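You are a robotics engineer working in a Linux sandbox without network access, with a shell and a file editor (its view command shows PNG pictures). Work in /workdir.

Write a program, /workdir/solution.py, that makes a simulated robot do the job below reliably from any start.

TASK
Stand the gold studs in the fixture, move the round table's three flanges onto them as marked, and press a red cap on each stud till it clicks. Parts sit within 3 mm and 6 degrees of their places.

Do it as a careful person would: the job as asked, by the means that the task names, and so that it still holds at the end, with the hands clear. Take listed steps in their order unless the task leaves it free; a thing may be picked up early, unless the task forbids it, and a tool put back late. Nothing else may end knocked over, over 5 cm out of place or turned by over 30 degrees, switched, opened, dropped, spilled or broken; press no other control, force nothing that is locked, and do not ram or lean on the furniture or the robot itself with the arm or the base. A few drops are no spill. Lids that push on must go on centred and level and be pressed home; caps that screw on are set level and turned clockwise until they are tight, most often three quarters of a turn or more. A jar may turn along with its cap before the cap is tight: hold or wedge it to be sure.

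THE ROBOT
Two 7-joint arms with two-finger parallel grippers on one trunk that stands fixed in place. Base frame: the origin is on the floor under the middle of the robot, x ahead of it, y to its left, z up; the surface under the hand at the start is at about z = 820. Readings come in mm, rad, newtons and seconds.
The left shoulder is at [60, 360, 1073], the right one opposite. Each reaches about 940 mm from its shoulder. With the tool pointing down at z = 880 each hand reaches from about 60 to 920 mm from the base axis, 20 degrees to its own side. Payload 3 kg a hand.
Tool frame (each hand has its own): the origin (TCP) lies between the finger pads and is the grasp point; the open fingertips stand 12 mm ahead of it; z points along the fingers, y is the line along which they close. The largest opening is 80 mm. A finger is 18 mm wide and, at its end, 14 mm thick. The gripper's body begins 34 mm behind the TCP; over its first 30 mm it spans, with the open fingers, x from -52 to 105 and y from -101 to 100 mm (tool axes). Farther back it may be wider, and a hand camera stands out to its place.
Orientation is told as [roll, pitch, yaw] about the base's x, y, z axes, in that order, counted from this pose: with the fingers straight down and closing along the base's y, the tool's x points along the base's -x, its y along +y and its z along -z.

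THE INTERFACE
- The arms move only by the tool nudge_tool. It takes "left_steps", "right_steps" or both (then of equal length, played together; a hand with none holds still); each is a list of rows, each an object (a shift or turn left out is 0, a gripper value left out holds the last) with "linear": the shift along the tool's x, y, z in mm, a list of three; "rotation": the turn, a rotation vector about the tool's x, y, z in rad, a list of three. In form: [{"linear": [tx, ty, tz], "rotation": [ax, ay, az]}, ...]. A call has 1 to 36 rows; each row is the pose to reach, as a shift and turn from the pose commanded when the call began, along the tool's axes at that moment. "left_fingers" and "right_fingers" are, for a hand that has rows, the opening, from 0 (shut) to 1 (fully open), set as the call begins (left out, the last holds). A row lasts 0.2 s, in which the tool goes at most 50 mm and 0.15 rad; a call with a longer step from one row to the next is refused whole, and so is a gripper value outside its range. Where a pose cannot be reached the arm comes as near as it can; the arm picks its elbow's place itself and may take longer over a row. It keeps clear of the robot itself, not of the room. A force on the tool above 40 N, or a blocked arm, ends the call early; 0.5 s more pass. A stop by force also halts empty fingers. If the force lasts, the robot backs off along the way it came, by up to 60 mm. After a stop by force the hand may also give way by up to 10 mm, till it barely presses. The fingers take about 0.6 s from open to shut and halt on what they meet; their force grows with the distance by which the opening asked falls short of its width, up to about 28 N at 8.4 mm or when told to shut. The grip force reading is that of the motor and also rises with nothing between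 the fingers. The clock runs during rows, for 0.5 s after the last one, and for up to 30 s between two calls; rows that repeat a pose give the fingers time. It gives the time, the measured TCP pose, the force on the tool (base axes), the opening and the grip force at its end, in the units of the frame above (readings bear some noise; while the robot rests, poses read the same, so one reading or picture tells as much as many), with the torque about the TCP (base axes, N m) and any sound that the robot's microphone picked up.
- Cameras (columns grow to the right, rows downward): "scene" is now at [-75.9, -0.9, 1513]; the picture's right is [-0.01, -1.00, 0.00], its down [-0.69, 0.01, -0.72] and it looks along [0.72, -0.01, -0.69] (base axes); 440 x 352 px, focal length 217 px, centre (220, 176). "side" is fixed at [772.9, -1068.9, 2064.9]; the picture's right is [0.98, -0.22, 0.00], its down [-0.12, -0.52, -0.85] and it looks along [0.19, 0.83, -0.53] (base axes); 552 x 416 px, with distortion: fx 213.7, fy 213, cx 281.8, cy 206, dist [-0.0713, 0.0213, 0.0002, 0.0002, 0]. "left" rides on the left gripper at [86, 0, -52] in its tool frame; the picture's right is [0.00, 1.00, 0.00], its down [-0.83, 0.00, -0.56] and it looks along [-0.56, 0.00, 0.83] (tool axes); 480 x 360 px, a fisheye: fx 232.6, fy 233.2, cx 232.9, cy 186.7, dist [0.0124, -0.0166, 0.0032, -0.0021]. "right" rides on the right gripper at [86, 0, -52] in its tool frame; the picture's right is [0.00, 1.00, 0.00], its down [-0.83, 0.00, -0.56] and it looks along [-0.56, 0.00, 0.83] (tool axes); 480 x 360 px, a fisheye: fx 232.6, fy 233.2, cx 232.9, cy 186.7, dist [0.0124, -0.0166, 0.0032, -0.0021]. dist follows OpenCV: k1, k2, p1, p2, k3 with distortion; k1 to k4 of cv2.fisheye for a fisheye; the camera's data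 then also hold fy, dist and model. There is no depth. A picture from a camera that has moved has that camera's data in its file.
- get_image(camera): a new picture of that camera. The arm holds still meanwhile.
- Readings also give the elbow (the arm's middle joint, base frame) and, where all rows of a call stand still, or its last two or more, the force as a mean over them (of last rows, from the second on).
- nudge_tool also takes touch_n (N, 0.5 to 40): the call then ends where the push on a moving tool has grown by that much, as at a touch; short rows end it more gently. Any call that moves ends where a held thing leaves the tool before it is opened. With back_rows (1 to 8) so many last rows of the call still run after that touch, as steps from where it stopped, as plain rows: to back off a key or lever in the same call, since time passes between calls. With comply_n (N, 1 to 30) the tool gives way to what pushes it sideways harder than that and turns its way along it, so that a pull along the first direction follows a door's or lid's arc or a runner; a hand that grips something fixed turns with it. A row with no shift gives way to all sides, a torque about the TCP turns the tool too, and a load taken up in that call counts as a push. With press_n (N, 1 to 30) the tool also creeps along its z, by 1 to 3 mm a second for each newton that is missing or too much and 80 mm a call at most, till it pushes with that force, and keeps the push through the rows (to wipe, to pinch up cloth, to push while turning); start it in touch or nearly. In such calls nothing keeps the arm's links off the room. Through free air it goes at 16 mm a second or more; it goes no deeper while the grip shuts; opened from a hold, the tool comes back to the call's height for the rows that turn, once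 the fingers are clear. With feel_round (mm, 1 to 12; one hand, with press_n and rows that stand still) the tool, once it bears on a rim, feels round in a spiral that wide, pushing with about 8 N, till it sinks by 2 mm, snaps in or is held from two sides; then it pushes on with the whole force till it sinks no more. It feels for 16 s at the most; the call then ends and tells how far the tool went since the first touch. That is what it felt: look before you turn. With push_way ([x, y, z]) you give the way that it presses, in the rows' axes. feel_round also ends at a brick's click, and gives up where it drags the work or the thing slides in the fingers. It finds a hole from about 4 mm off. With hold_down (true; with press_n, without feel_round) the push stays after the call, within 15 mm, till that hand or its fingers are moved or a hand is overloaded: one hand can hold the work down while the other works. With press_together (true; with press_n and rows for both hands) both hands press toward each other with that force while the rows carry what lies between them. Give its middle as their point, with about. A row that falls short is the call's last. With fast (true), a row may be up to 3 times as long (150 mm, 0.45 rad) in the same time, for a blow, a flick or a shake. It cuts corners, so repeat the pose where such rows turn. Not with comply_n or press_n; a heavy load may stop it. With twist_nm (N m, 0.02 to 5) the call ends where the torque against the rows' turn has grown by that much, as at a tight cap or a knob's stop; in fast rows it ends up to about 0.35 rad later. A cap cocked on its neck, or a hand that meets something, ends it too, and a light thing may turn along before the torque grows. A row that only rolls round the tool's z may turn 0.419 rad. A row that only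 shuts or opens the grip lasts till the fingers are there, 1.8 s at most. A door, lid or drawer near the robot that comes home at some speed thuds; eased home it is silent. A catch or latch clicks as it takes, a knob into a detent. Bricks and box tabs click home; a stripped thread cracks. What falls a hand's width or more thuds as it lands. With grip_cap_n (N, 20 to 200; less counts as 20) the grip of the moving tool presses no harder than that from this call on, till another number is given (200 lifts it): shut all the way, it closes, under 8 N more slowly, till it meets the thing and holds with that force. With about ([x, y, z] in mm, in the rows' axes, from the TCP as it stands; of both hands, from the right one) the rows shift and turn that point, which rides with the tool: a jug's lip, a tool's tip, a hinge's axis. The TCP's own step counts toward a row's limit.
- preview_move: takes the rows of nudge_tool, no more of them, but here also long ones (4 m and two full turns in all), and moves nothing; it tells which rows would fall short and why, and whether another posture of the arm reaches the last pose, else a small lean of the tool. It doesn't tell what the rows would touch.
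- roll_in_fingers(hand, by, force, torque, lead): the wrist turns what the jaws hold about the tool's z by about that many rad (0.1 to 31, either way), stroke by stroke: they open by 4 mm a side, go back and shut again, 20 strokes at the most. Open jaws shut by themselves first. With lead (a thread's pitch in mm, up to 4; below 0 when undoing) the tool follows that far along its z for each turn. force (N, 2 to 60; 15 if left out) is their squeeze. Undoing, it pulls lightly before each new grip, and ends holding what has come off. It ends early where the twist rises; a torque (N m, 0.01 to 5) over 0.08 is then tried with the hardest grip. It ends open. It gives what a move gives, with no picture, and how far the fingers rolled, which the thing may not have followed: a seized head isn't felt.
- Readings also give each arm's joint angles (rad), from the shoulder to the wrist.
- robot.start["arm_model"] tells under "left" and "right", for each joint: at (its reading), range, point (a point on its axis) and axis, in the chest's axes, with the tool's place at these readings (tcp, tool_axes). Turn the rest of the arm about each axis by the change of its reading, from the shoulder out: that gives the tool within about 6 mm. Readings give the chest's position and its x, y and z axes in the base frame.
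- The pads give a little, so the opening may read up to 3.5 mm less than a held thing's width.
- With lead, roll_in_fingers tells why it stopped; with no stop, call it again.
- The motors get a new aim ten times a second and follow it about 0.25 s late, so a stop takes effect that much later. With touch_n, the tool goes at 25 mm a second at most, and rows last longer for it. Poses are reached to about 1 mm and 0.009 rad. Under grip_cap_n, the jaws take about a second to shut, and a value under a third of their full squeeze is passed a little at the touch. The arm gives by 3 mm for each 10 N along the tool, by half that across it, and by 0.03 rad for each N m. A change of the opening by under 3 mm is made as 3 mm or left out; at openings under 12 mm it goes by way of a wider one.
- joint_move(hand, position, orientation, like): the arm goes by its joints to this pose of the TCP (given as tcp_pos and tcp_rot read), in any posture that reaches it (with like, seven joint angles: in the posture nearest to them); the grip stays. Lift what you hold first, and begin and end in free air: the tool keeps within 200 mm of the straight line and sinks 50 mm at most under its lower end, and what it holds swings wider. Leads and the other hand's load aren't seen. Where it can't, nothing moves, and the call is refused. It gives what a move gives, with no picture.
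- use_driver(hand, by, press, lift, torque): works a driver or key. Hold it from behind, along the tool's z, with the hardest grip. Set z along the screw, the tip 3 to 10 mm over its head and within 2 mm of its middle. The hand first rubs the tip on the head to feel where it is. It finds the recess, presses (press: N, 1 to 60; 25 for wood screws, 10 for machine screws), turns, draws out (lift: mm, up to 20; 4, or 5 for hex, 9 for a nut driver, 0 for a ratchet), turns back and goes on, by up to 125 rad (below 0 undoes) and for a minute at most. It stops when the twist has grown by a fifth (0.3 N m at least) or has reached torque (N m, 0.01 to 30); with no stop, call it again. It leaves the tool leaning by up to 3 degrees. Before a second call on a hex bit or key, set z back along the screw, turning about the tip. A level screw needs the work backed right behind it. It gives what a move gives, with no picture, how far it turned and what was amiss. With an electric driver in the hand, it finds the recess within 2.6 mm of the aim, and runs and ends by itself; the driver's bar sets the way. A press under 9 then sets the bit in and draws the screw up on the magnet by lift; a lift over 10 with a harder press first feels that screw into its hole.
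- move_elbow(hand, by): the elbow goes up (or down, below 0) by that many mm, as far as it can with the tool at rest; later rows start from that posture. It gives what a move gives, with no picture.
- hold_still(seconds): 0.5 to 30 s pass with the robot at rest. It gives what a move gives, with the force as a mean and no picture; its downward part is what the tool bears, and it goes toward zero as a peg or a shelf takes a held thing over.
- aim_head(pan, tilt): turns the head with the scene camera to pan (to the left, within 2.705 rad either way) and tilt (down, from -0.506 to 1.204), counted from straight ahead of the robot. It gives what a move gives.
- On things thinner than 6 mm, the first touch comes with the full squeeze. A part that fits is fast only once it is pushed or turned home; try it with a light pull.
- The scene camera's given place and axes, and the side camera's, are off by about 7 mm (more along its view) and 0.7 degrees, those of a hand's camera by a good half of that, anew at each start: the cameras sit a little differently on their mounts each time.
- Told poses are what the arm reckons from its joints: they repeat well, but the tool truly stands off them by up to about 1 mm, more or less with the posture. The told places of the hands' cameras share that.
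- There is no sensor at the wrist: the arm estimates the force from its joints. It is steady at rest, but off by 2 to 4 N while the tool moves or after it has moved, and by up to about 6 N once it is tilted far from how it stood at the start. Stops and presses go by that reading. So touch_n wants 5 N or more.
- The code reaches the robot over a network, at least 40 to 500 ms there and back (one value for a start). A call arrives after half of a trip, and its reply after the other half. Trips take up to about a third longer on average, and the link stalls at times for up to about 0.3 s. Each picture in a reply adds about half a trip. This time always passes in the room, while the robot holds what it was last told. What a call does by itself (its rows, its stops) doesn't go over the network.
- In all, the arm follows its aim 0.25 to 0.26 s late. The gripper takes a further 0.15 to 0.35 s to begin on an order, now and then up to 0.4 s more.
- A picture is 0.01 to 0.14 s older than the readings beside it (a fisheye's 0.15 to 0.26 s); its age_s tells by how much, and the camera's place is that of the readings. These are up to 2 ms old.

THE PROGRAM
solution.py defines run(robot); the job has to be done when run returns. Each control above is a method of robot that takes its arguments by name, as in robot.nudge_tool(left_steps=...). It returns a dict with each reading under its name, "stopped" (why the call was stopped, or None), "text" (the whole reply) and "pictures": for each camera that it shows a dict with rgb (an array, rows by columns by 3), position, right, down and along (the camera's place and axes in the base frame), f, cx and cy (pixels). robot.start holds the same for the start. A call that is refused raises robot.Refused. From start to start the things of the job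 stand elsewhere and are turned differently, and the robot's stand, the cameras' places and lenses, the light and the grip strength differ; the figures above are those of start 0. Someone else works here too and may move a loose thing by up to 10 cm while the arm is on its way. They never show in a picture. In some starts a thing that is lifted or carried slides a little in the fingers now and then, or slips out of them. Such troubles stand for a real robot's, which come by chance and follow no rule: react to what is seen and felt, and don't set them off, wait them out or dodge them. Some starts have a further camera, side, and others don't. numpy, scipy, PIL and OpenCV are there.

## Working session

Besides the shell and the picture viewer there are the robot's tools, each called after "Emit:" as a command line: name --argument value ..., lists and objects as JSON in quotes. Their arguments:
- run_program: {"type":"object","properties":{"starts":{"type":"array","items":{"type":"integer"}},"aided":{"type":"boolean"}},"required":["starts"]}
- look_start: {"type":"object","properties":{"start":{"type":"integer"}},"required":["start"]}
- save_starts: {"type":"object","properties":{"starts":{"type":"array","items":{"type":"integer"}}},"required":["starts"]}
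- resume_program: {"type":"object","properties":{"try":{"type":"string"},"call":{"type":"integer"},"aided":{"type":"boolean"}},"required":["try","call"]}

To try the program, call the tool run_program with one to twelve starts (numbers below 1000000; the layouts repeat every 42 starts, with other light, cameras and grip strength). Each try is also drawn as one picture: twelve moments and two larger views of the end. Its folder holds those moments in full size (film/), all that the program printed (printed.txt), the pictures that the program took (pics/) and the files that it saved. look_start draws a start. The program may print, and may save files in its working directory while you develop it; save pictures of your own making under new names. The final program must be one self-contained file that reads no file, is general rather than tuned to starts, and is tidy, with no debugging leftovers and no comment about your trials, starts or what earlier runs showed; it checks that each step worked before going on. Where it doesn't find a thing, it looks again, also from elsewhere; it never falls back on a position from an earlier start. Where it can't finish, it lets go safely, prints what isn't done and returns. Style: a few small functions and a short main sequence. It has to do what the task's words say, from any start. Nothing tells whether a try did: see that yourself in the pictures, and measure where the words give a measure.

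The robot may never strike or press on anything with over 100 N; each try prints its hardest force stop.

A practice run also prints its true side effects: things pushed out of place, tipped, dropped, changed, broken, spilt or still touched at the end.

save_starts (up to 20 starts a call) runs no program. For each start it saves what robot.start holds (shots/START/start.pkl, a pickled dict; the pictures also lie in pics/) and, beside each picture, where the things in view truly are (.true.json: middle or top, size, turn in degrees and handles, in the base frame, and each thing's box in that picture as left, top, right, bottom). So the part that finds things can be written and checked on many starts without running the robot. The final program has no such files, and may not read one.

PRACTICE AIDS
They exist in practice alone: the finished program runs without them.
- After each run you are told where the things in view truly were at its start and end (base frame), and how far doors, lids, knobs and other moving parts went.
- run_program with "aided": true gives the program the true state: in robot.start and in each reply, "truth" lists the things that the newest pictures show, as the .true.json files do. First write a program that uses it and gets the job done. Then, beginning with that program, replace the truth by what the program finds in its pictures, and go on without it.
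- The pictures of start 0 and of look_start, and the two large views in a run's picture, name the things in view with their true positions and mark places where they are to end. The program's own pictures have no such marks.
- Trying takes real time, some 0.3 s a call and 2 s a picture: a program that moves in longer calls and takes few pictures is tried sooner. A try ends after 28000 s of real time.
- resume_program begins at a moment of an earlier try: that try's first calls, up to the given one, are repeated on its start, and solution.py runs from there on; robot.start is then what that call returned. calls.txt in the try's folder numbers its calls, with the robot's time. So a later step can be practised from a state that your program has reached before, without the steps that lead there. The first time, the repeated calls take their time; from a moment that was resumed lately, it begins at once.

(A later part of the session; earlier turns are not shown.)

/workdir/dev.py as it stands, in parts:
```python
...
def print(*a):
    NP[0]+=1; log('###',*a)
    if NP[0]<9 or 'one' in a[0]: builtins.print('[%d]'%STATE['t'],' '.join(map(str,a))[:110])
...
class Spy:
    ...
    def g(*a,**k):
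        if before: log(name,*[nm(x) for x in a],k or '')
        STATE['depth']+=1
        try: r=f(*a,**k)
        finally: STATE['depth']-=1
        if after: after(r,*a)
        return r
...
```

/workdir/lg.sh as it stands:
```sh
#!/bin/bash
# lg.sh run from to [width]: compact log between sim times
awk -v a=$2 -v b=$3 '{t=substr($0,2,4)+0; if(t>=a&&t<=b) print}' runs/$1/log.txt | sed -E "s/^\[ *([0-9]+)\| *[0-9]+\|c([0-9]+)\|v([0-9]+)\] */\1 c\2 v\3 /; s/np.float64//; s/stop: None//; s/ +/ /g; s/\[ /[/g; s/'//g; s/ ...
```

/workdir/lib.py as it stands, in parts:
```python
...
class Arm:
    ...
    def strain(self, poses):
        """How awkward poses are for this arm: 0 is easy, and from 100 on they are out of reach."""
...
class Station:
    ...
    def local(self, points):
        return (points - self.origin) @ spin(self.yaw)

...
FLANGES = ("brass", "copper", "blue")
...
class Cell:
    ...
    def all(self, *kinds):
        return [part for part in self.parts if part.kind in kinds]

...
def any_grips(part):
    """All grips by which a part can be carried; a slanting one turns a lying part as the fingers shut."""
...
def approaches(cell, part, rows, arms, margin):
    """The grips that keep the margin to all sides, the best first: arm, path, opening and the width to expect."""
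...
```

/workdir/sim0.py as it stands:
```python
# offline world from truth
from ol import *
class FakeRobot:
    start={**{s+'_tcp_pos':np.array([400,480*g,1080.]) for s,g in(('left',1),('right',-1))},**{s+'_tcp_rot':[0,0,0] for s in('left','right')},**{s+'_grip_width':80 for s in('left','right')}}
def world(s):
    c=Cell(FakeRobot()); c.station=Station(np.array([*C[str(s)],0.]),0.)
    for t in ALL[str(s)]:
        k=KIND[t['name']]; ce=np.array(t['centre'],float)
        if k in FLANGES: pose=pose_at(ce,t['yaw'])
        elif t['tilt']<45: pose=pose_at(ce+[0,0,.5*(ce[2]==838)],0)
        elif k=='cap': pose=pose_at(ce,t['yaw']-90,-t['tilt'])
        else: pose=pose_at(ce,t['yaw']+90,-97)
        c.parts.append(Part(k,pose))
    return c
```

```bash
cd /workdir; ./lg.sh 029_start14 0 1100 170 | grep -v "nudge\|review\|confirm\|set_aside\|grasp " | tail -60
```

```text
764 c405 v57 tidy cap[-97.2 -293.6 827. 95.6 -90. ] 1.4 
764 c405 v57 tidy stud[-88.3 -266.2 827.2 97.7 -97. ] 1.4 
764 c405 v57 tidy cap[-164.7 -174.7 827. 155.4 -90. ] 1.4 
764 c405 v57 shove cap[-97.2 -293.6 827. 95.6 -90. ] 20 
764 c405 v57 shove stud[-88.3 -266.2 827.2 97.7 -97. ] 20 
764 c405 v57 shove cap[-164.7 -174.7 827. 155.4 -90. ] 20 
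764 c405 v57 rake_out cap[-97.2 -293.6 827. 95.6 -90. ] 5 22 
764 c405 v57 rake_out stud[-88.3 -266.2 827.2 97.7 -97. ] 5 22 
764 c405 v57 rake_out cap[-164.7 -174.7 827. 155.4 -90. ] 5 22 
764 c405 v57 rake_out cap[-97.2 -293.6 827. 95.6 -90. ] 2 22 
764 c405 v57 rake_out stud[-88.3 -266.2 827.2 97.7 -97. ] 2 22 
764 c405 v57 rake_out cap[-164.7 -174.7 827. 155.4 -90. ] 2 22 
764 c405 v57 tidy cap[-97.2 -293.6 827. 95.6 -90. ] 0.3 
764 c405 v57 tidy stud[-88.3 -266.2 827.2 97.7 -97. ] 0.3 
764 c405 v57 tidy cap[-164.7 -174.7 827. 155.4 -90. ] 0.3 
764 c405 v57 rake_out cap[-97.2 -293.6 827. 95.6 -90. ] 5 999 
764 c405 v57 rake_out stud[-88.3 -266.2 827.2 97.7 -97. ] 5 999 
764 c405 v57 rake_out cap[-164.7 -174.7 827. 155.4 -90. ] 5 999 
764 c405 v57 rake_out cap[-97.2 -293.6 827. 95.6 -90. ] 2 999 
764 c405 v57 rake_out stud[-88.3 -266.2 827.2 97.7 -97. ] 2 999 
764 c405 v57 rake_out cap[-164.7 -174.7 827. 155.4 -90. ] 2 999 
764 c405 v57 shove cap[-97.2 -293.6 827. 95.6 -90. ] 999 
764 c405 v57 shove stud[-88.3 -266.2 827.2 97.7 -97. ] 999 
791 c411 v58 sweep right [-81.3 -280. 840.5 15. 0. ] [-67.5 -317.6 840.5 15. 0. ] rise 0 grip 
801 c415 v58 find_again stud[-89.3 -266.2 827.2 100. -97. ] [733.3 -205.8 840.5 15. 0. ] [747. -243.4 840.5 15. 0. ] 
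801 c415 v58 look_round [739. -229.5 827.2] 
809 c423 v60 tidy cap[-96.1 -292.8 827. 91.8 -90. ] 2.4 
839 c440 v62 tidy cap[-341.3 -281.4 827. 116.4 -90. ] 2.4 
870 c457 v64 tidy cap[-337.5 -216.9 827. 119.6 -90. ] 2.4 
911 c479 v67 tidy cap[-340.5 -280.3 827. 238.8 -90. ] 2.4 
949 c500 v69 tidy stud[-76. -298.4 827.2 104.4 -97. ] 2.4 
987 c519 v71 tidy stud[-339.4 -280.2 827.2 240.2 -97. ] 2.4 
1026 c538 v73 tidy cap[-164.7 -174.7 827. 155.4 -90. ] 2.4 
1026 c538 v73 tidy cap[-164.7 -174.7 827. 155.4 -90. ] 1.4 
1026 c538 v73 shove cap[-164.7 -174.7 827. 155.4 -90. ] 20 
1026 c538 v73 rake_out cap[-164.7 -174.7 827. 155.4 -90. ] 5 22 
1026 c538 v73 rake_out cap[-164.7 -174.7 827. 155.4 -90. ] 2 22 
1026 c538 v73 tidy cap[-164.7 -174.7 827. 155.4 -90. ] 0.3 
1026 c538 v73 rake_out cap[-164.7 -174.7 827. 155.4 -90. ] 5 999 
1026 c538 v73 rake_out cap[-164.7 -174.7 827. 155.4 -90. ] 2 999 
1026 c538 v73 shove cap[-164.7 -174.7 827. 155.4 -90. ] 999 
1026 c538 v73 rake_out cap[-164.7 -174.7 827. 155.4 -90. ] 2 999 [cap[-164.7 -174.7 827. 155.4 -90. ]] 
1026 c538 v73 tidy cap[-164.7 -174.7 827. 155.4 -90. ] -2.2 
1060 c555 v75 ### Setback: the hand met something on its way to a cap
1060 c555 v75 recover 
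1063 c557 v75 look_round [651.4 -101.3 840. ] 
1072 c565 v77 tidy cap[-162.9 -175.8 827. 150.3 -90. ] 2.4 
1072 c565 v77 tidy cap[-162.9 -175.8 827. 150.3 -90. ] 1.4 
1072 c565 v77 shove cap[-162.9 -175.8 827. 150.3 -90. ] 20 
1072 c565 v77 rake_out cap[-162.9 -175.8 827. 150.3 -90. ] 5 22 
1072 c565 v77 rake_out cap[-162.9 -175.8 827. 150.3 -90. ] 2 22 
1072 c565 v77 tidy cap[-162.9 -175.8 827. 150.3 -90. ] 0.3 
1072 c565 v77 rake_out cap[-162.9 -175.8 827. 150.3 -90. ] 5 999 
1072 c565 v77 rake_out cap[-162.9 -175.8 827. 150.3 -90. ] 2 999 
1072 c565 v77 shove cap[-162.9 -175.8 827. 150.3 -90. ] 999 
1072 c565 v77 rake_out cap[-162.9 -175.8 827. 150.3 -90. ] 2 999 [cap[-162.9 -175.8 827. 150.3 -90. ]] 
1072 c565 v77 tidy cap[-162.9 -175.8 827. 150.3 -90. ] -2.2 
1090 c573 v78 ### Setback: the hand met something on its way to a cap
1090 c573 v78 recover 
1093 c575 v78 look_round [651.8 -101.5 840. ] 
```

View /workdir/runs/029_start14/film.png

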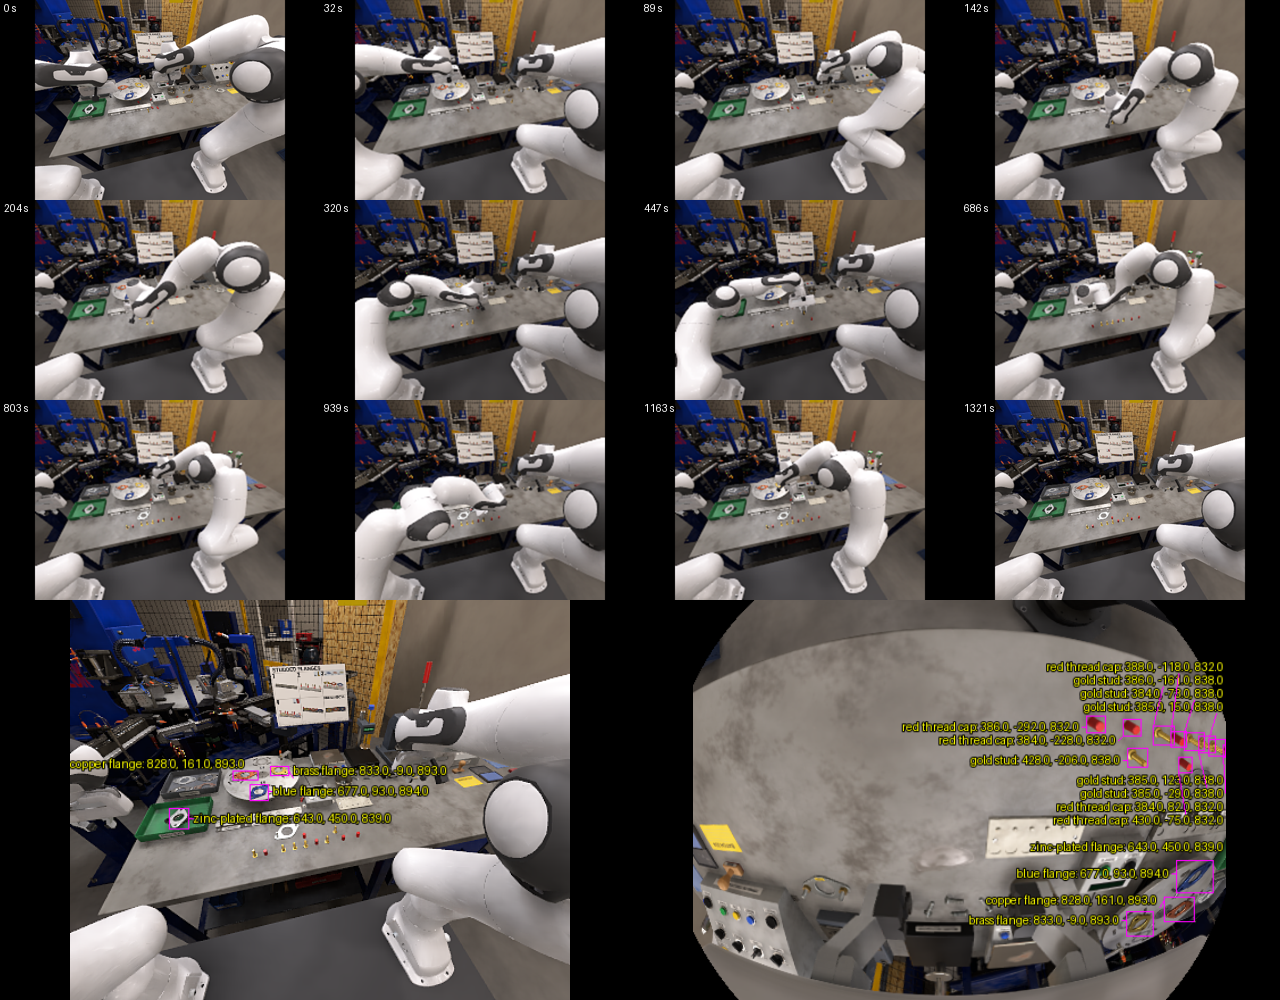

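```bash
cd /workdir && for r in 14 40 30 12; do tail -1 runs/029_start$r/log.txt | cut -c1-40; stat -c '%w %y' runs/029_start$r/log.txt runs/029_start$r/view000.pkl; done; grep -h "^\[ *1[0-3]" runs/029_start14/log.txt | awk '{t=substr($0,2,4)+0; if(t>1026) print}' > /dev/null; ./lg.sh 029_start14 1027 1330 200 | grep  "grasp\|touch_n\|confirm"
```

```text
[1321|1539|c699|v98] ### Not done: 1 bra
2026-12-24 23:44:00.585339381 +0000 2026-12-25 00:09:39.131571441 +0000
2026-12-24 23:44:05.665339595 +0000 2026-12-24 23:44:05.670723515 +0000
[2076|2574|c1251|v161] ### Done.
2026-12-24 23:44:00.309339369 +0000 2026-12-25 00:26:54.131018500 +0000
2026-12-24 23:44:05.749339599 +0000 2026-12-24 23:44:05.751998393 +0000

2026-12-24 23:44:00.309339369 +0000 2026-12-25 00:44:49.965493306 +0000
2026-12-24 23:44:05.177339575 +0000 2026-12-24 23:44:05.179519164 +0000
[1324|1792|c716|v100] ### Not done: 1 br
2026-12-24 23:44:00.909339395 +0000 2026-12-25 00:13:52.693414969 +0000
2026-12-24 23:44:06.641339636 +0000 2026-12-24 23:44:06.645144882 +0000
1038 c544 v74 confirm cap[-163.2 -175.6 827. 148.7 -90. ] sup 0.95 0.85 err [-0.6 -0.3 0. ] tyaw -120.0 tilt 90
1053 c552 v75 confirm cap[-163.2 -175.6 827. 148.7 -90. ] sup 0.00 0.00 err [-0.6 -0.3 0. ] tyaw -120.0 tilt 90
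1053 c552 v75 grasp right cap[-163.2 -175.6 827. 148.7 -90. ] [654. -92.6 837.4 73.7 -6. ] 28.0 
1057 c553 v75 nudge r {touch_n: 7} @ [-159.8 -164.8 844.3] F [-1.6 0.5 2.1] w 42.8 stop: stopped in row 11 (right hand): the force on the tool changed by as mu 
1058 c554 v75 nudge r {touch_n: 7} @ [-159.8 -164.8 844.2] F [-1.5 1.6 3.1] w 42.8 stop: stopped in row 2 (right hand): the force on the tool changed by as muc 
1083 c570 v78 confirm cap[-162.9 -175.8 827. 150.3 -90. ] sup 0.00 0.00 err [-0.2 -0.5 0. ] tyaw -120.0 tilt 90
1083 c570 v78 grasp right cap[-162.9 -175.8 827. 150.3 -90. ] [654.1 -92.8 837.4 75.3 -6. ] 28.0 
1087 c571 v78 nudge r {touch_n: 7} @ [-159.7 -166.4 847.4] F [-2.7 0.4 5. ] w 42.8 stop: stopped in row 11 (right hand): the force on the tool changed by as mu 
1088 c572 v78 nudge r {touch_n: 7} @ [-159.3 -166.1 847.1] F [-4.4 0.9 4. ] w 42.8 stop: stopped in row 2 (right hand): the force on the tool changed by as muc 
1115 c588 v81 confirm cap[-164.8 -175. 827. 149.6 -90. ] sup 0.00 0.00 err [-2.1 0.3 0. ] tyaw -120.0 tilt 90
1115 c588 v81 grasp right cap[-164.8 -175. 827. 149.6 -90. ] [652.3 -92. 837.4 74.6 -6. ] 28.0 
1119 c589 v81 nudge r {touch_n: 7} @ [-161.9 -165.3 843.7] F [-1.5 3.2 1.5] w 42.8 stop: stopped in row 11 (right hand): the force on the tool changed by as mu 
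1144 c605 v84 confirm cap[-164.8 -175. 827. 149.6 -90. ] sup 0.00 0.00 err [-2.1 0.3 0. ] tyaw -120.0 tilt 90
1144 c605 v84 grasp right cap[-164.8 -175. 827. 149.6 -90. ] [652.3 -92. 836.1 74.6 -6. ] 28.0 
1148 c606 v84 nudge r {touch_n: 7} @ [-161.1 -165.3 844.5] F [-2.8 2.1 2.2] w 42.8 stop: stopped in row 11 (right hand): the force on the tool changed by as mu 
1149 c607 v84 nudge r {touch_n: 7} @ [-161.2 -165.3 844.4] F [-3.2 2.3 2.6] w 42.8 stop: stopped in row 3 (right hand): the force on the tool changed by as muc 
1178 c624 v87 confirm cap[-163.3 -176. 827. 148.8 -90. ] sup 0.00 0.00 err [-0.6 -0.6 0. ] tyaw -120.0 tilt 90
1178 c624 v87 grasp right cap[-163.3 -176. 827. 148.8 -90. ] [653.9 -93. 837.4 73.8 -6. ] 28.0 
1182 c625 v87 nudge r {touch_n: 7} @ [-160.1 -166.2 845.1] F [-3. 0.6 1.4] w 31.7 stop: stopped in row 11 (right hand): the force on the tool changed by as mu 
1184 c626 v87 nudge r {touch_n: 7} @ [-160.1 -166.2 844.6] F [-1.2 0.9 2.7] w 31.7 stop: stopped in row 2 (right hand): the force on the tool changed by as muc 
1212 c643 v90 confirm cap[-162.9 -176.1 827. 150.4 -90. ] sup 0.00 0.00 err [-0.2 -0.8 0. ] tyaw -120.0 tilt 90
1212 c643 v90 grasp right cap[-162.9 -176.1 827. 150.4 -90. ] [654. -93.1 836.1 75.4 -6. ] 28.0 
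1216 c644 v90 nudge r {touch_n: 7} @ [-159.6 -166.5 846.7] F [-1.8 2.7 1.4] w 42.8 stop: stopped in row 10 (right hand): the force on the tool changed by as mu 
1217 c645 v90 nudge r {touch_n: 7} @ [-159.8 -166.7 846.7] F [-1.6 1.9 0.6] w 42.8 stop: stopped in row 3 (right hand): the force on the tool changed by as muc 
1273 c674 v95 confirm cap[-163.5 -176.1 827. 150.4 -90. ] sup 1.00 0.85 err [-0.8 -0.8 0. ] tyaw -120.0 tilt 90
1273 c674 v95 grasp left cap[-163.5 -176.1 827. 150.4 -90. ] [652.7 -96. 837.4 -103.9 6. ] 28.0 
1276 c675 v95 nudge l {touch_n: 7} @ [-162.2 -169. 850.6] F [2.1 1. -0.9] w 32.0 stop: stopped in row 9 (left hand): the force on the tool changed by as much 
1278 c676 v95 nudge l {touch_n: 7} @ [-161.1 -168.9 848.7] F [2.1 1.8 -0.4] w 32.0 stop: stopped in row 3 (left hand): the force on the tool changed by as much 
1310 c694 v98 confirm cap[-163.5 -176.1 827. 150.4 -90. ] sup 0.00 0.00 err [-0.8 -0.8 0. ] tyaw -120.0 tilt 90
1310 c694 v98 grasp right cap[-163.5 -176.1 827. 150.4 -90. ] [653.5 -93.1 837.4 75.4 -6. ] 28.0 
1314 c695 v98 nudge r {touch_n: 7} @ [-160.5 -166.5 846.6] F [-0.8 2.6 1.3] w 42.8 stop: stopped in row 11 (right hand): the force on the tool changed by as mu 
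1315 c696 v98 nudge r {touch_n: 7} @ [-160.4 -166.5 846.7] F [-3.7 2.5 1.6] w 42.8 stop: stopped in row 3 (right hand): the force on the tool changed by as muc 
```

```bash
cd /workdir && ./lg.sh 029_start12 900 1060 200 | grep -v "^[0-9]* c[0-9]* v[0-9]* nudge" | cut -c1-200 | head -50
```

```text
902 c574 v77 confirm stud[-240. -54.7 851. 240.2 -0.1] sup 1.00 0.92 err [0.6 -0.5 0. ] tyaw 151.0 tilt 0
902 c574 v77 seat_stud stud[-384.9 -455.2 838.5 30.3 0. ] 
909 c580 v78 confirm stud[-384.1 -455.2 838.5 30.3 0. ] sup 1.00 0.93 err [0.8 -0.1 0.5] tyaw -146.0 tilt 0
909 c580 v78 grasp left stud[-384.1 -455.2 838.5 30.3 0. ] [331.8 -180.1 847.5 15. 0. ] 10.0 
924 c590 v79 confirm stud[-239.6 -145.8 851. -0.5 0.1] sup 1.00 0.96 err [1. -0.6 0. ] tyaw -162.0 tilt 0
924 c590 v79 tidy copper[-0.2 141.8 894. 160.8 0. ] 2.4 
932 c596 v80 confirm copper[0.2 141.4 894. 162.5 0. ] sup 0.88 0.85 err [0.6 -0.2 0. ] tyaw 162.0 tilt 5
932 c596 v80 grasp left copper[0.2 141.4 894. 162.5 0. ] [723.8 442.9 902.3 -19.2 0. ] 17.0 
937 c599 v80 set_aside left 
942 c601 v80 SHORT left at [391.4 39. 924. -29.7 0.2] goal [389.1 41. 920.7 -30. -0.1] rows 17 from [703.8 419. 942.7 -19.8 -0.1] joints [-0.84, 0.4, 1.57, 2.48, -0.6, 0.76, 0.68] time_s: 941.6
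950 c607 v81 confirm copper[-339.6 -257.4 823. 151.4 0. ] sup 0.88 0.95 err [1.2 -0.3 0. ] tyaw 151.0 tilt 0
950 c607 v81 tidy brass[52.5 -131.4 894. 28. 0. ] 2.4 
955 c612 v82 confirm brass[54.9 -130.6 894. 25.8 0. ] sup 0.66 0.70 err [3.6 0.9 0. ] tyaw -155.0 tilt 4
955 c612 v82 tidy blue[-93.9 -11.8 894. 98.8 0. ] 2.4 
968 c617 v83 confirm blue[-95.2 -12.6 894. 100. 0. ] sup 0.88 0.91 err [0.3 -0.2 0. ] tyaw -80.0 tilt 0
968 c617 v83 grasp left blue[-95.2 -12.6 894. 100. 0. ] [647.2 267.5 902.3 -81.2 0. ] 17.0 
974 c620 v83 set_aside left 
985 c628 v84 confirm blue[-339.3 -367.3 823. 92.1 0. ] sup 0.92 0.83 err [0.6 -0.2 0. ] tyaw -89.0 tilt 0
985 c628 v84 tidy brass[54.9 -130.6 894. 25.8 0. ] 2.4 
985 c628 v84 tidy brass[54.9 -130.6 894. 25.8 0. ] 1.4 
985 c628 v84 tidy brass[54.9 -130.6 894. 25.8 0. ] 0.3 
985 c628 v84 tidy brass[54.9 -130.6 894. 25.8 0. ] -2.2 
985 c628 v84 ### Setback: a brass is out of reach
985 c628 v84 recover 
1013 c630 v84 look_round [403.7 -92. 840. ] 
1020 c638 v86 review 2 lacking [] cap[-430.5 -410.9 832. 90. 0. ] cap[-428. -345.7 832. 0.2 0. ] cap[-384.4 -413.9 832. 270.6 0. ] stud[-240. -54.7 851. 240.2 -0.1] stud[-239.6 -145.8 851. -0.5 0.1] c
1020 c638 v86 tidy brass[54.9 -130.6 894. 25.8 0. ] 2.4 
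1020 c638 v86 tidy brass[54.9 -130.6 894. 25.8 0. ] 1.4 
1020 c638 v86 tidy brass[54.9 -130.6 894. 25.8 0. ] 0.3 
1020 c638 v86 tidy brass[54.9 -130.6 894. 25.8 0. ] -2.2 
1020 c638 v86 ### Setback: a brass is out of reach
1020 c638 v86 recover 
1049 c640 v86 look_round [403.7 -92. 840. ] 
1057 c648 v88 review 2 lacking [] cap[-430. -410.9 832. 90. 0. ] cap[-427.3 -345.5 832. 0.2 0. ] cap[-384.6 -414.2 832. 270.6 0. ] stud[-240. -54.7 851. 240.2 -0.1] stud[-239.6 -145.8 851. -0.5 0.1] c
1057 c648 v88 tidy brass[54.9 -130.6 894. 25.8 0. ] 2.4 
1057 c648 v88 tidy brass[54.9 -130.6 894. 25.8 0. ] 1.4 
1057 c648 v88 tidy brass[54.9 -130.6 894. 25.8 0. ] 0.3 
1057 c648 v88 tidy brass[54.9 -130.6 894. 25.8 0. ] -2.2 
1057 c648 v88 ### Setback: a brass is out of reach
1057 c648 v88 recover 
```

```bash
cd /workdir && ./lg.sh 029_start30 2370 2940 210 | grep -v "SHORT" | cut -c1-210 | head -90
```

```text
2371 c1236 v164 confirm stud[-239.6 -21.4 851. 360.3 -0.2] sup 1.00 0.95 err [0.3 -0.3 0. ] tyaw -133.0 tilt 0
2371 c1236 v164 seat_stud stud[-429.5 -59.8 838.5 -30.2 0. ] 
2376 c1239 v164 nudge l {f: (0.31)} @ [-429.6 -60.3 934.5] F [0.9 1.7 -1.9] w 24.0 
2378 c1242 v165 confirm stud[-429.2 -60.2 838.5 -30.2 0. ] sup 1.00 0.93 err [0.7 0.1 0.5] tyaw 103.0 tilt 0
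2378 c1242 v165 grasp left stud[-429.2 -60.2 838.5 -30.2 0. ] [485.7 65.1 847.5 0. 0. ] 10.0 
2382 c1243 v165 nudge l {touch_n: 7} @ [-429.6 -60. 847.8] F [0.5 1.5 -0.6] w 24.0 
2383 c1244 v165 nudge l {f: 0.0} @ [-429.6 -60. 847.9] F [0.5 1.6 -0.7] w 9.0 
2387 c1247 v165 nudge l {} @ [-362.5 -57.9 888.7] F [0.2 0.7 -2.6] w 0.0 stop: stopped in row 3 (left hand): the held thing left the tool; the comman 
2387 c1247 v165 ### Setback: a stud has slipped out
2387 c1247 v165 recover 
2389 c1249 v165 look_round [552.5 67.7 840. ] 
2397 c1257 v167 review 2 lacking [] cap[-429.3 -149.5 832. 329.9 0. ] cap[-430.1 4.7 832. 240.2 0. ] cap[-430.6 116.4 832. 150. 0. ] cap[-429.8 -190.7 832. 90.1 0. ] cap[-430.9 -256.5 832. 119.9 0. ] stud[-429.
2397 c1257 v167 tidy stud[-403.5 -35.6 827.2 85.3 -97. ] 2.4 
2404 c1260 v167 nudge l {f: (0.31)} @ [-403.5 -35.6 922.6] F [0.4 1.2 -0.8] w 25.0 
2406 c1263 v168 confirm stud[-403.3 -39. 827.2 100.3 -97. ] sup 1.00 0.53 err [0.6 -5.7 0.2] tyaw -164.0 tilt 98
2420 c1268 v168 nudge r {f: (0.31)} @ [-401.5 -49.5 923.3] F [0.4 -1.5 -0.4] w 24.0 
2423 c1271 v169 ### Setback: a stud is not where it was
2423 c1271 v169 recover 
2426 c1273 v169 look_round [511.6 86.3 840. ] 
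2434 c1281 v171 review 2 lacking [] blue[-127.4 1.1 891.5 90.7 0. ] cap[-429.1 -149.1 832. 329.9 0. ] cap[-430.2 5.2 832. 240.2 0. ] cap[-431. 116.4 832. 150. 0. ] cap[-429.9 -190.6 832. 90.1 0. ] cap[-430.9 -2
2434 c1281 v171 tidy stud[-403.9 -33.3 827.2 270.6 -97. ] 2.4 
2448 c1288 v172 confirm stud[-404.1 -34.6 827.2 270.6 -97. ] sup 1.00 0.92 err [-0.1 -1.3 0.2] tyaw -164.0 tilt 98
2448 c1288 v172 grasp left stud[-404.1 -34.6 827.2 270.6 -97. ] [510.8 99.7 836.8 -89.4 -30. ] 10.0 
2452 c1289 v172 nudge l {touch_n: 7} @ [-404.5 -25.8 837. ] F [2.8 2.8 -2.6] w 25.0 
2453 c1290 v172 nudge l {f: 0.0} @ [-404.5 -25.7 836.9] F [2.8 2.9 -2.7] w 8.2 
2455 c1291 v172 set_aside left 
2464 c1295 v172 nudge l {touch_n: 6} @ [-421.5 55.6 848.2] F [2.1 1.8 -2.4] w 8.2 
2466 c1296 v172 nudge l {f: 0.29} @ [-421.7 54.5 848.4] F [1.9 1.9 -3.2] w 23.2 
2469 c1299 v173 confirm stud[-427.9 49.4 838.5 390.4 0. ] sup 1.00 0.61 err [0.2 -1.3 0.5] tyaw -123.0 tilt 0
2469 c1299 v173 seat_stud stud[-429.5 181. 838.5 29.5 0. ] 
2474 c1302 v173 nudge l {f: (0.31)} @ [-429.6 180.9 935.1] F [1. -0.5 -2.6] w 23.2 
2476 c1305 v174 confirm stud[-429.1 180.8 838.5 29.5 0. ] sup 1.00 0.93 err [0.1 0.1 0.5] tyaw -100.0 tilt 0
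2476 c1305 v174 grasp left stud[-429.1 180.8 838.5 29.5 0. ] [486.1 306.1 847.5 30. 0. ] 10.0 
2480 c1306 v174 nudge l {touch_n: 7} @ [-428.5 179.9 847.3] F [0.3 0.2 -2.7] w 23.2 
2481 c1307 v174 nudge l {f: 0.0} @ [-428.6 179.9 847.3] F [0.2 0.1 -2.4] w 9.0 
2490 c1311 v174 nudge l {touch_n: 6} @ [-240.2 -54.7 860.1] F [1.1 0.7 -1.1] w 9.0 stop: stopped in row 10 (left hand): the force on the tool changed by as muc 
2491 c1312 v174 nudge l {f: 0.3} @ [-240.2 -54.6 860. ] F [0.9 0.7 -1.4] w 24.0 
2494 c1315 v175 confirm stud[-240.4 -55.1 851. 59.8 0. ] sup 1.00 0.88 err [-0.4 -0. 0. ] tyaw -71.0 tilt 0
2494 c1315 v175 seat_stud stud[-427.9 49.4 838.5 390.4 0. ] 
2498 c1318 v175 nudge l {f: (0.31)} @ [-427.8 49.4 934.3] F [0.4 2.1 -2.2] w 24.0 
2500 c1321 v176 confirm stud[-427.9 50.3 838.5 390.4 0. ] sup 1.00 0.93 err [0.2 -0.3 0.5] tyaw -123.0 tilt 0
2500 c1321 v176 grasp left stud[-427.9 50.3 838.5 390.4 0. ] [487.2 175.7 847.5 60. 0. ] 10.0 
2504 c1322 v176 nudge l {touch_n: 7} @ [-427.5 50.3 848.1] F [-0.1 1.5 -2.2] w 24.0 
2506 c1323 v176 nudge l {f: 0.0} @ [-427.6 50.3 848.2] F [-0.7 1.9 -2.3] w 9.0 
2507 c1324 v176 nudge l {} @ [-428.3 49.9 889.3] F [1.3 2.2 -3.4] w 0.0 stop: stopped in row 4 (left hand): the held thing left the tool; the comman 
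2511 c1327 v176 ### Setback: a stud has slipped out
2511 c1327 v176 recover 
2514 c1329 v176 look_round [674.7 -21.3 840. ] 
2522 c1337 v178 review 2 lacking [] blue[-126.1 0.7 891.5 89.7 0. ] cap[-429.1 -149.1 832. 329.9 0. ] cap[-430.2 5.2 832. 240.2 0. ] cap[-428.9 -190.6 832. 90.1 0. ] cap[-431.1 -256.7 832. 119.9 0. ] stud[-239.
2522 c1337 v178 seat_stud stud[-424.3 49.7 838.5 0. 0. ] 
2528 c1340 v178 nudge l {f: (0.31)} @ [-423.8 50. 934.9] F [1.1 1.4 -2.8] w 25.0 
2530 c1343 v179 confirm stud[-424.5 49.3 838.5 0. 0. ] sup 1.00 0.92 err [-0.5 -0.4 0.5] tyaw -134.0 tilt 0
2530 c1343 v179 grasp left stud[-424.5 49.3 838.5 0. 0. ] [490.5 174.6 847.5 -60. 0. ] 10.0 
2534 c1344 v179 nudge l {touch_n: 7} @ [-424.3 49.2 847.2] F [0.2 1.1 -2. ] w 25.0 
2535 c1345 v179 nudge l {f: 0.0} @ [-424.2 49.1 847.1] F [0.2 2.3 -2.5] w 9.0 
2543 c1349 v179 nudge l {touch_n: 6} @ [-240. -145.8 860. ] F [1.2 1.2 -0.4] w 9.0 stop: stopped in row 10 (left hand): the force on the tool changed by as muc 
2544 c1350 v179 nudge l {f: 0.3} @ [-240. -145.9 860. ] F [1. 1.2 -0.7] w 24.0 
2547 c1353 v180 confirm stud[-240.2 -146.2 851. -0.2 -0.5] sup 1.00 0.95 err [-0.4 -0.1 0. ] tyaw -74.0 tilt 0
2547 c1353 v180 tidy copper[37.9 120.3 892.8 70. 0. ] 2.4 
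2547 c1354 v180 preview: left hand would fall short: row 3, 4, 5, 6, 7, 8, 9 (row 3: the arm is stretched; short by 22.0 mm and 0.14 ra
2561 c1358 v180 nudge l {f: (0.4)} @ [19.7 140.5 993.2] F [-0.9 -0.3 -2.4] w 32.0 
2563 c1361 v181 confirm copper[35.8 119.4 892.8 70.2 0. ] sup 0.67 0.90 err [-0.1 0.2 -1.2] tyaw -110.0 tilt 0
2568 c1366 v182 confirm copper[35.6 119.2 892.8 69.5 0. ] sup 0.69 0.91 err [-0.2 -0. -1.2] tyaw -110.0 tilt 0
2568 c1366 v182 grasp left copper[35.6 119.2 892.8 69.5 0. ] [932.7 264.4 905. -137.8 45. ] 17.0 
2572 c1367 v182 nudge l {touch_n: 7} @ [17.9 139.5 905. ] F [-0.9 -0.1 -1.5] w 32.0 
2573 c1368 v182 nudge l {f: 0.0} @ [17.8 139.2 905.5] F [-1.1 -0.3 -0.2] w 15.8 
2575 c1369 v182 set_aside left 
2583 c1373 v182 nudge l {touch_n: 6} @ [-411.9 226.4 836. ] F [-3.1 -1.5 -2.9] w 15.8 
2585 c1374 v182 nudge l {f: 0.39} @ [-412. 226.5 835.9] F [-1.6 -0.7 -0.7] w 30.8 
2588 c1377 v183 confirm copper[-384.4 228. 823. 121. 0. ] sup 0.67 0.93 err [-0.2 0.3 0. ] tyaw -59.0 tilt 0
2588 c1377 v183 tidy blue[-126.1 0.7 891.5 89.7 0. ] 2.4 
2593 c1380 v183 nudge l {f: (0.4)} @ [-152.6 1.8 989.7] F [-0.3 1.1 -2. ] w 30.8 
2595 c1383 v184 confirm blue[-128.2 -0. 891.5 89.7 0. ] sup 0.88 0.85 err [-0.2 -0.1 0.5] tyaw -90.0 tilt 0
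2600 c1388 v185 confirm blue[-127.8 -0.2 891.5 90. 0. ] sup 0.88 0.85 err [0.2 -0.2 0.5] tyaw -90.0 tilt 0
2600 c1388 v185 grasp left blue[-127.8 -0.2 891.5 90. 0. ] [759.9 124.8 902.3 -90.3 0. ] 17.0 
2603 c1389 v185 nudge l {touch_n: 7} @ [-155.2 -0.4 902.4] F [0. 0.9 -0.7] w 30.8 
2605 c1390 v185 nudge l {f: 0.0} @ [-155.2 -0.5 902.6] F [-0.3 0.3 -0.7] w 16.8 
2606 c1391 v185 set_aside left 
2608 c1393 v185 nudge l {} @ [-252.9 -107.9 934.4] F [-1. 0.8 -1.3] w 0.0 stop: stopped in row 5 (left hand): the held thing left the tool; the comman 
2608 c1393 v185 ### Setback: a blue has slipped out
2608 c1393 v185 recover 
2611 c1395 v185 look_round [662.2 17.2 840. ] 
2620 c1403 v187 review 2 lacking [] brass[-7.1 -96.7 891.5 76.8 0. ] cap[-429.1 -149.1 832. 329.9 0. ] cap[-430.2 5.2 832. 240.2 0. ] cap[-428.9 -190.6 832. 90.1 0. ] cap[-431.1 -256.7 832. 119.9 0. ] stud[-240
2620 c1403 v187 tidy stud[-294.5 -102.5 827.2 295.6 -97. ] 2.4 
2625 c1406 v187 nudge l {f: (0.69)} @ [-294.6 -102.2 924.6] F [-0.7 1.2 -2.8] w 54.5 
2627 c1409 v188 confirm stud[-293.7 -102.5 827.2 297.1 -97. ] sup 1.00 0.87 err [0.1 0.7 0.2] tyaw -150.0 tilt 98
2627 c1409 v188 grasp left stud[-293.7 -102.5 827.2 297.1 -97. ] [621.1 22.7 837.6 18.1 -6. ] 40.0 
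2631 c1410 v188 nudge l {touch_n: 7} @ [-294.3 -102.4 837.2] F [0.9 1.2 -1.6] w 54.5 
2633 c1411 v188 nudge l {f: 0.0} @ [-294.2 -102.4 837.4] F [1. 1.1 -1.5] w 36.5 
2634 c1412 v188 set_aside left 
```

```bash
cd /workdir && ./lg.sh 029_start30 2634 2940 400 | grep -v "SHORT\|nudge\|grasp\|set_aside" | sed -E 's/(review [0-9]+ lacking \[[a-z ,]*\]).*/\1/' | cut -c1-170 | head -70; echo; ./lg.sh 029_start30 0 2370 150 | grep "###\|sweep\|return_rake\|find_again" | cut -c1-150
```

```text
2646 c1420 v189 confirm stud[-340.3 -213.2 827.2 249.1 -97. ] sup 1.00 0.88 err [-0.6 -0. 0.2] tyaw 161.0 tilt 98
2646 c1420 v189 tidy stud[-340.3 -213.2 827.2 249.1 -97. ] 2.4 
2657 c1426 v190 confirm stud[-340.1 -213.8 827.2 246.8 -97. ] sup 1.00 0.92 err [-0.4 -0.6 0.2] tyaw 161.0 tilt 98
2677 c1437 v191 confirm stud[-431.9 -104.7 838.5 240.1 0. ] sup 1.00 0.62 err [-0. 0.6 0.5] tyaw 131.0 tilt 0
2677 c1437 v191 seat_stud stud[-431.9 -104.7 838.5 240.1 0. ] 
2684 c1443 v192 confirm stud[-432.5 -105.1 838.5 240.1 0. ] sup 1.00 0.93 err [-0.6 0.2 0.5] tyaw 131.0 tilt 0
2701 c1453 v193 confirm stud[-239.4 -53.1 851. 239.9 0. ] sup 1.00 0.90 err [0.5 1. 0. ] tyaw 131.0 tilt 0
2701 c1453 v193 tidy blue[-231.8 -106.3 840.2 139.5 0. ] 2.4 
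2709 c1459 v194 confirm blue[-231.4 -105.9 840.2 140.3 0. ] sup 0.90 0.74 err [0.4 0.2 1.2] tyaw -40.0 tilt 180
2728 c1470 v195 confirm blue[-336.8 -237.5 823. 148.5 0. ] sup 0.94 0.68 err [0.9 -0.2 0. ] tyaw -31.0 tilt 180
2728 c1470 v195 tidy brass[-7.1 -96.7 891.5 76.8 0. ] 2.4 
2728 c1471 v195 preview: left hand would fall short: row 3, 4, 5 (row 3: the arm is stretched; short by 18.0 mm and 0.14 rad; another p
2744 c1478 v196 confirm brass[-11.9 -99. 891.5 74.6 0. ] sup 0.74 0.84 err [-0.1 -0.2 -1.5] tyaw 75.0 tilt 4
2744 c1478 v196 tidy brass[-11.9 -99. 891.5 74.6 0. ] 1.4 
2744 c1478 v196 tidy brass[-11.9 -99. 891.5 74.6 0. ] 0.3 
2752 c1484 v197 confirm brass[-11.9 -99.2 891.5 75.1 0. ] sup 0.73 0.89 err [-0.1 -0.4 -1.5] tyaw 75.0 tilt 4
2763 c1490 v197 ### Setback: a brass has slipped out
2763 c1490 v197 recover 
2766 c1492 v197 look_round [495.9 62.8 840. ] 
2775 c1500 v199 review 2 lacking [brass]
2775 c1500 v199 look_round [499.9 60.3 829. ] 
2784 c1508 v201 review 2 lacking [brass]
2784 c1508 v201 look_round [499.8 -64.7 829. ] 
2792 c1516 v203 review 2 lacking [brass]
2792 c1516 v203 look_round [675. 135.1 843. ] 
2802 c1524 v205 review 2 lacking [brass]
2802 c1524 v205 look_round [500.1 260.3 829. ] 
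2810 c1532 v207 review 2 lacking [brass]
2810 c1532 v207 look_round [424.6 -164.6 829. ] 
2823 c1540 v209 review 2 lacking [brass]
2823 c1540 v209 look_round [574.5 -239.8 829. ] 
2834 c1548 v211 review 2 lacking [brass]
2834 c1548 v211 look_round [699.6 -189.9 843. ] 
2849 c1558 v213 review 2 lacking [brass]
2849 c1558 v213 look_round [424.4 -364.6 829. ] 
2872 c1569 v215 review 2 lacking [brass]
2872 c1569 v215 look_round [974.9 20.8 894. ] 
2872 c1569 v215 review 0 lacking [brass]
2872 c1569 v215 look_round [674.4 -389.9 843. ] 
2888 c1579 v217 review 2 lacking [brass]
2888 c1579 v217 look_round [975.1 228.7 894. ] 
2902 c1589 v219 review 2 lacking [brass]
2902 c1589 v219 look_round [499.2 -489.7 829. ] 
2922 c1600 v221 review 2 lacking [brass]
2922 c1600 v221 look_round [649.1 -589.9 843. ] 
2930 c1608 v223 review 2 lacking [brass]
2930 c1608 v223 Traceback (most recent call last):

624 c363 v51 ### Setback: a stud has slipped out
738 c425 v60 sweep left [-253.6 -163.4 862.5 -135. 18. ] [-197.2 -142.8 862.5 -135. 18. ] [-197.2 -142.8 849.5 -135. 18. ] [-185. -153.1 849.5 -135. 1
770 c441 v61 find_again stud[-114.7 -113. 838.5 0. 0. ] [750.1 14.8 828.5 405. 0. ] [762.3 4.5 828.5 405. 0. ] 
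823 c468 v65 sweep right [-289.1 -107.6 862.5 203. 18. ] [-199.9 -75. 862.5 203. 18. ] [-199.9 -75. 855.5 203. 18. ] [-195. -102.6 855.5 203. 18. ] ri
854 c484 v66 find_again stud[-108.9 -114.9 838.5 0. 0. ] [760.6 44.4 834.5 353. 0. ] [765.5 16.8 834.5 353. 0. ] 
920 c515 v71 sweep right [-280.1 -83.5 862.5 208. 18. ] [-185.1 -83.4 862.5 208. 18. ] [-185.1 -83.4 849.5 208. 18. ] [-185. -107.4 849.5 208. 18. ] r
951 c531 v72 find_again stud[-102.4 -138.4 838.5 0. 0. ] [773.8 28.2 828.5 343. 0. ] [773.8 4.2 828.5 343. 0. ] 
1028 c567 v78 sweep right [-39.8 -275. 862.5 210. 35. ] [-34.6 -245.5 862.5 210. 35. ] [-34.6 -245.5 855.5 210. 35. ] [-45. -239.5 855.5 210. 35. ] ri
1057 c584 v79 find_again stud[-103.7 -152.6 844.9 0. 0. ] [857. -80.8 834.5 120. 0. ] [846.7 -74.8 834.5 120. 0. ] 
1193 c646 v87 sweep right [-266.2 -66.3 862.5 203. 45. ] [-187.2 -66.2 862.5 203. 45. ] [-171.2 -66.2 849.5 203. 45. ] [-176.7 -81.2 849.5 203. 45. ] 
1224 c662 v88 find_again stud[-104.5 -147.3 838.5 0. 0. ] [780.4 31.2 828.5 323. 0. ] [774.9 16.1 828.5 323. 0. ] 
1302 c704 v94 ### Setback: a rake has slipped out
1352 c738 v100 sweep right [-306.8 42.5 862.5 180. 53. ] [-199.7 3.6 862.5 180. 53. ] [-184.6 -1.9 855.5 180. 53. ] [-201.2 -96.4 855.5 180. 53. ] ris
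1375 c751 v101 find_again stud[-108.8 -56.2 838.5 0. 0. ] [774.8 111.3 834.5 345. 0. ] [758.1 16.7 834.5 345. 0. ] 
1431 c796 v111 ### Setback: a rake was not made out
1471 c826 v116 sweep right [-285.8 112.3 862.5 168. 53. ] [-198.3 39.1 862.5 168. 53. ] [-186.1 28.8 855.5 168. 53. ] [-199.9 -50. 855.5 168. 53. ] ri
1508 c842 v117 find_again stud[-105.9 -50.5 829.9 56.6 -102.7] [769.9 133. 834.5 333. 0. ] [756. 54.2 834.5 333. 0. ] 
1540 c861 v120 sweep right [-280.5 -37.4 862.5 183. 45. ] [-201.5 -37.4 862.5 183. 45. ] [-185.5 -37.3 855.5 183. 45. ] [-193.8 -84.6 855.5 183. 45. ]
1572 c877 v121 find_again stud[-105.7 -105.7 838.5 0. 0. ] [770.4 66.8 834.5 333. 0. ] [762.1 19.5 834.5 333. 0. ] 
1623 c899 v124 ### Setback: a rake has slipped out
1685 c928 v129 sweep left [-284.3 -107.2 862.5 -140. 18. ] [-189.3 -107.1 862.5 -140. 18. ] [-189.3 -107.1 849.5 -140. 18. ] [-189.3 -123.1 849.5 -140
1715 c944 v130 find_again stud[-105.2 -147.5 845.1 0. 0. ] [771.4 13.9 828.5 355. 0. ] [771.4 -2.1 828.5 355. 0. ] 
1776 c965 v133 sweep right [-54.6 -294.3 862.5 212. 35. ] [-44.3 -235.2 862.5 212. 35. ] [-44.3 -235.2 855.5 212. 35. ] [-56.3 -235.2 855.5 212. 35. ]
1805 c981 v134 find_again stud[-99.5 -152.7 838.5 0. 0. ] [857. -66.4 834.5 107. 0. ] [845. -66.4 834.5 107. 0. ] 
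1864 c1000 v137 sweep right [-237.7 -107.2 862.5 200. 18. ] [-181.4 -86.7 862.5 200. 18. ] [-181.4 -86.7 849.5 200. 18. ] [-185.5 -97.9 849.5 200. 18.
1893 c1016 v138 find_again stud[-99.2 -152.2 838.5 0. 0. ] [775.2 18.9 828.5 335. 0. ] [771.1 7.7 828.5 335. 0. ] 
1953 c1036 v141 sweep right [-56. -287.5 862.5 212. 35. ] [-45.7 -228.4 862.5 212. 35. ] [-45.7 -228.4 855.5 212. 35. ] [-57.7 -228.4 855.5 212. 35. ]
1982 c1052 v142 find_again stud[-102.8 -154.7 844.8 0. 0. ] [855.6 -59.5 834.5 107. 0. ] [843.6 -59.5 834.5 107. 0. ] 
2041 c1071 v145 sweep right [-38.6 -274.4 862.5 210. 35. ] [-33.4 -244.9 862.5 210. 35. ] [-33.4 -244.9 855.5 210. 35. ] [-43.8 -238.9 855.5 210. 35. 
2070 c1088 v146 find_again stud[-102.4 -152. 838.5 0. 0. ] [858.3 -80.2 834.5 120. 0. ] [847.9 -74.2 834.5 120. 0. ] 
2129 c1107 v149 sweep right [-42.5 -273.1 862.5 210. 35. ] [-37.4 -243.6 862.5 210. 35. ] [-37.4 -243.6 855.5 210. 35. ] [-47.8 -237.6 855.5 210. 35. 
2157 c1123 v150 find_again stud[-106.4 -150.7 838.5 0. 0. ] [854.3 -78.9 834.5 120. 0. ] [843.9 -72.9 834.5 120. 0. ] 
2216 c1150 v154 return_rake 
```

```bash
cd /workdir && ./lg.sh 029_start30 2744 2766 230 | cut -c1-230; cat > t_fl.py <<'E'
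from sim0 import *
import sys
rng=np.random.default_rng(0)
for s in range(42):
    c=world(s); out=[]
    c.parts=c.all(*FLANGES)
    for p in list(c.parts):
        best=None
        for m in (6,4,2.4,1.4,0.3,-2.2):
            o=next(approaches(c,p,any_grips(p),c.arms,m),None)
            if o: best=(m,o); break
        l=c.station.local(p.centre)
        if not best: out.append('%s(%d,%d,%d) NONE'%(p.kind,l[0],l[1],p.pose[3]))
        else:
            m,(arm,path,op,w)=best; g=path[-1]; st=arm.strain(g[None])[0]
            if m<6 or st>40 or w>17 or abs(g[4])>20: out.append('%s(%d,%d,%d) m%.1f %s p%d w%d s%d'%(p.kind,l[0],l[1],p.pose[3],m,arm.side[0],g[4],w,st))
    if out: print(s,c.station.origin[:2],' | '.join(out),flush=True)
E
python t_fl.py
```

```text
2744 c1478 v196 confirm brass[-11.9 -99. 891.5 74.6 0. ] sup 0.74 0.84 err [-0.1 -0.2 -1.5] tyaw 75.0 tilt 4
2744 c1478 v196 tidy brass[-11.9 -99. 891.5 74.6 0. ] 1.4 
2744 c1478 v196 tidy brass[-11.9 -99. 891.5 74.6 0. ] 0.3 
2749 c1481 v196 nudge l {f: (0.55)} @ [-0.7 -62.2 991.4] F [1.6 3.1 -1.8] w 43.8 
2752 c1484 v197 confirm brass[-11.9 -99.2 891.5 75.1 0. ] sup 0.73 0.89 err [-0.1 -0.4 -1.5] tyaw 75.0 tilt 4
2752 c1484 v197 grasp left brass[-11.9 -99.2 891.5 75.1 0. ] [913. 63.3 904.5 -195.4 53. ] 40.0 
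2755 c1485 v197 nudge l {touch_n: 7} @ [-1.7 -61.3 904.8] F [1.3 2.6 -1.5] w 43.5 
2757 c1486 v197 nudge l {f: 0.0} @ [-2.6 -61.3 905.7] F [-1.5 3.1 -0.1] w 38.8 
2758 c1487 v197 nudge l {} @ [-1.3 -61.7 932.6] F [1.6 3. -3.5] w 0.0 stop: stopped in row 3 (left hand): the held thing left the tool; the comman 
2758 c1487 v197 SHORT left at [913.6 63.1 932.6 -195.2 53.1] goal [913. 63.4 946.9 -195.3 53.1] rows 4 from [912.5 63.5 916. -195.7 53.2] joints [0.15, 1.17, 0.26, 0.94, -0.91, 0.16, -2.44] time_s: 2758.2
2759 c1488 v197 set_aside left 
2763 c1490 v197 ### Setback: a brass has slipped out
2763 c1490 v197 recover 
2766 c1492 v197 look_round [495.9 62.8 840. ] 
2 [815. 375.] brass(72,-84,-96) m6.0 l p-24 w40 s0 | copper(32,154,-172) m4.0 l p17 w17 s14
4 [865. 325.] brass(71,-129,-128) m6.0 l p-24 w40 s93 | copper(66,87,138) m6.0 l p45 w40 s0
5 [865. 175.] copper(26,108,-46) m6.0 l p-24 w17 s0
7 [865. 275.] brass(12,-123,-83) m6.0 l p-33 w17 s0 | copper(13,100,93) m6.0 l p-24 w17 s4
8 [765. 125.] brass(41,-100,-145) m1.4 l p53 w17 s5
9 [865. 325.] brass(52,-117,39) m6.0 l p45 w17 s0 | copper(51,105,-167) m6.0 l p-33 w17 s1
10 [865. 275.] brass(36,-115,178) m6.0 l p38 w17 s0
11 [865. 175.] brass(51,-130,-129) m6.0 l p53 w17 s74
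13 [865. 175.] brass(-8,-76,-108) m6.0 l p45 w17 s1 | copper(9,99,-143) m6.0 l p-24 w17 s0
14 [815.  75.] brass(18,-84,45) m6.0 r p-33 w17 s0
15 [865. 125.] brass(17,-91,-104) m6.0 l p38 w40 s32 | copper(21,148,175) m6.0 l p-24 w17 s0
17 [765. 225.] copper(-40,100,176) m1.4 l p17 w17 s0
18 [865. 225.] brass(65,-110,130) m6.0 l p53 w40 s75 | copper(45,108,86) m6.0 l p53 w17 s5
19 [765. 325.] blue(-98,42,78) m4.0 l p17 w17 s0
20 [765. 275.] brass(61,-108,-89) m6.0 l p-24 w17 s0
21 [815. 275.] brass(54,-110,147) m6.0 l p-24 w17 s0
23 [915. 275.] brass(25,-90,-15) m6.0 l p45 w17 s37 | copper(0,128,180) m6.0 l p38 w17 s0
26 [865. 325.] brass(0,-128,0) m6.0 l p-24 w17 s0 | copper(28,87,-72) m6.0 l p-24 w17 s7
27 [815. 175.] brass(41,-93,33) m6.0 l p53 w17 s20
29 [715. 275.] blue(-99,31,-150) m2.4 l p17 w17 s0
30 [915. 125.] brass(-12,-99,75) m0.3 l p53 w40 s74 | copper(36,119,-110) m6.0 l p53 w17 s64
31 [865. 325.] brass(61,-95,50) m6.0 l p45 w17 s3 | copper(21,122,81) m6.0 l p38 w17 s0
33 [865. 225.] brass(0,-128,0) m6.0 l p30 w17 s0 | copper(14,83,-116) m6.0 l p-24 w17 s0
34 [715. 175.] copper(37,107,157) m4.0 l p-24 w17 s0
36 [815. 125.] brass(62,-113,-60) m6.0 l p-33 w17 s56
37 [915. 225.] brass(23,-148,171) m6.0 l p53 w17 s82 | copper(0,128,180) m6.0 l p30 w17 s3
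38 [915. 325.] brass(14,-140,175) m6.0 l p45 w17 s23 | copper(9,87,83) m6.0 l p53 w17 s5
41 [815. 275.] brass(53,-121,-128) m6.0 l p-24 w17 s0 | copper(60,109,88) m6.0 l p-24 w17 s0
```

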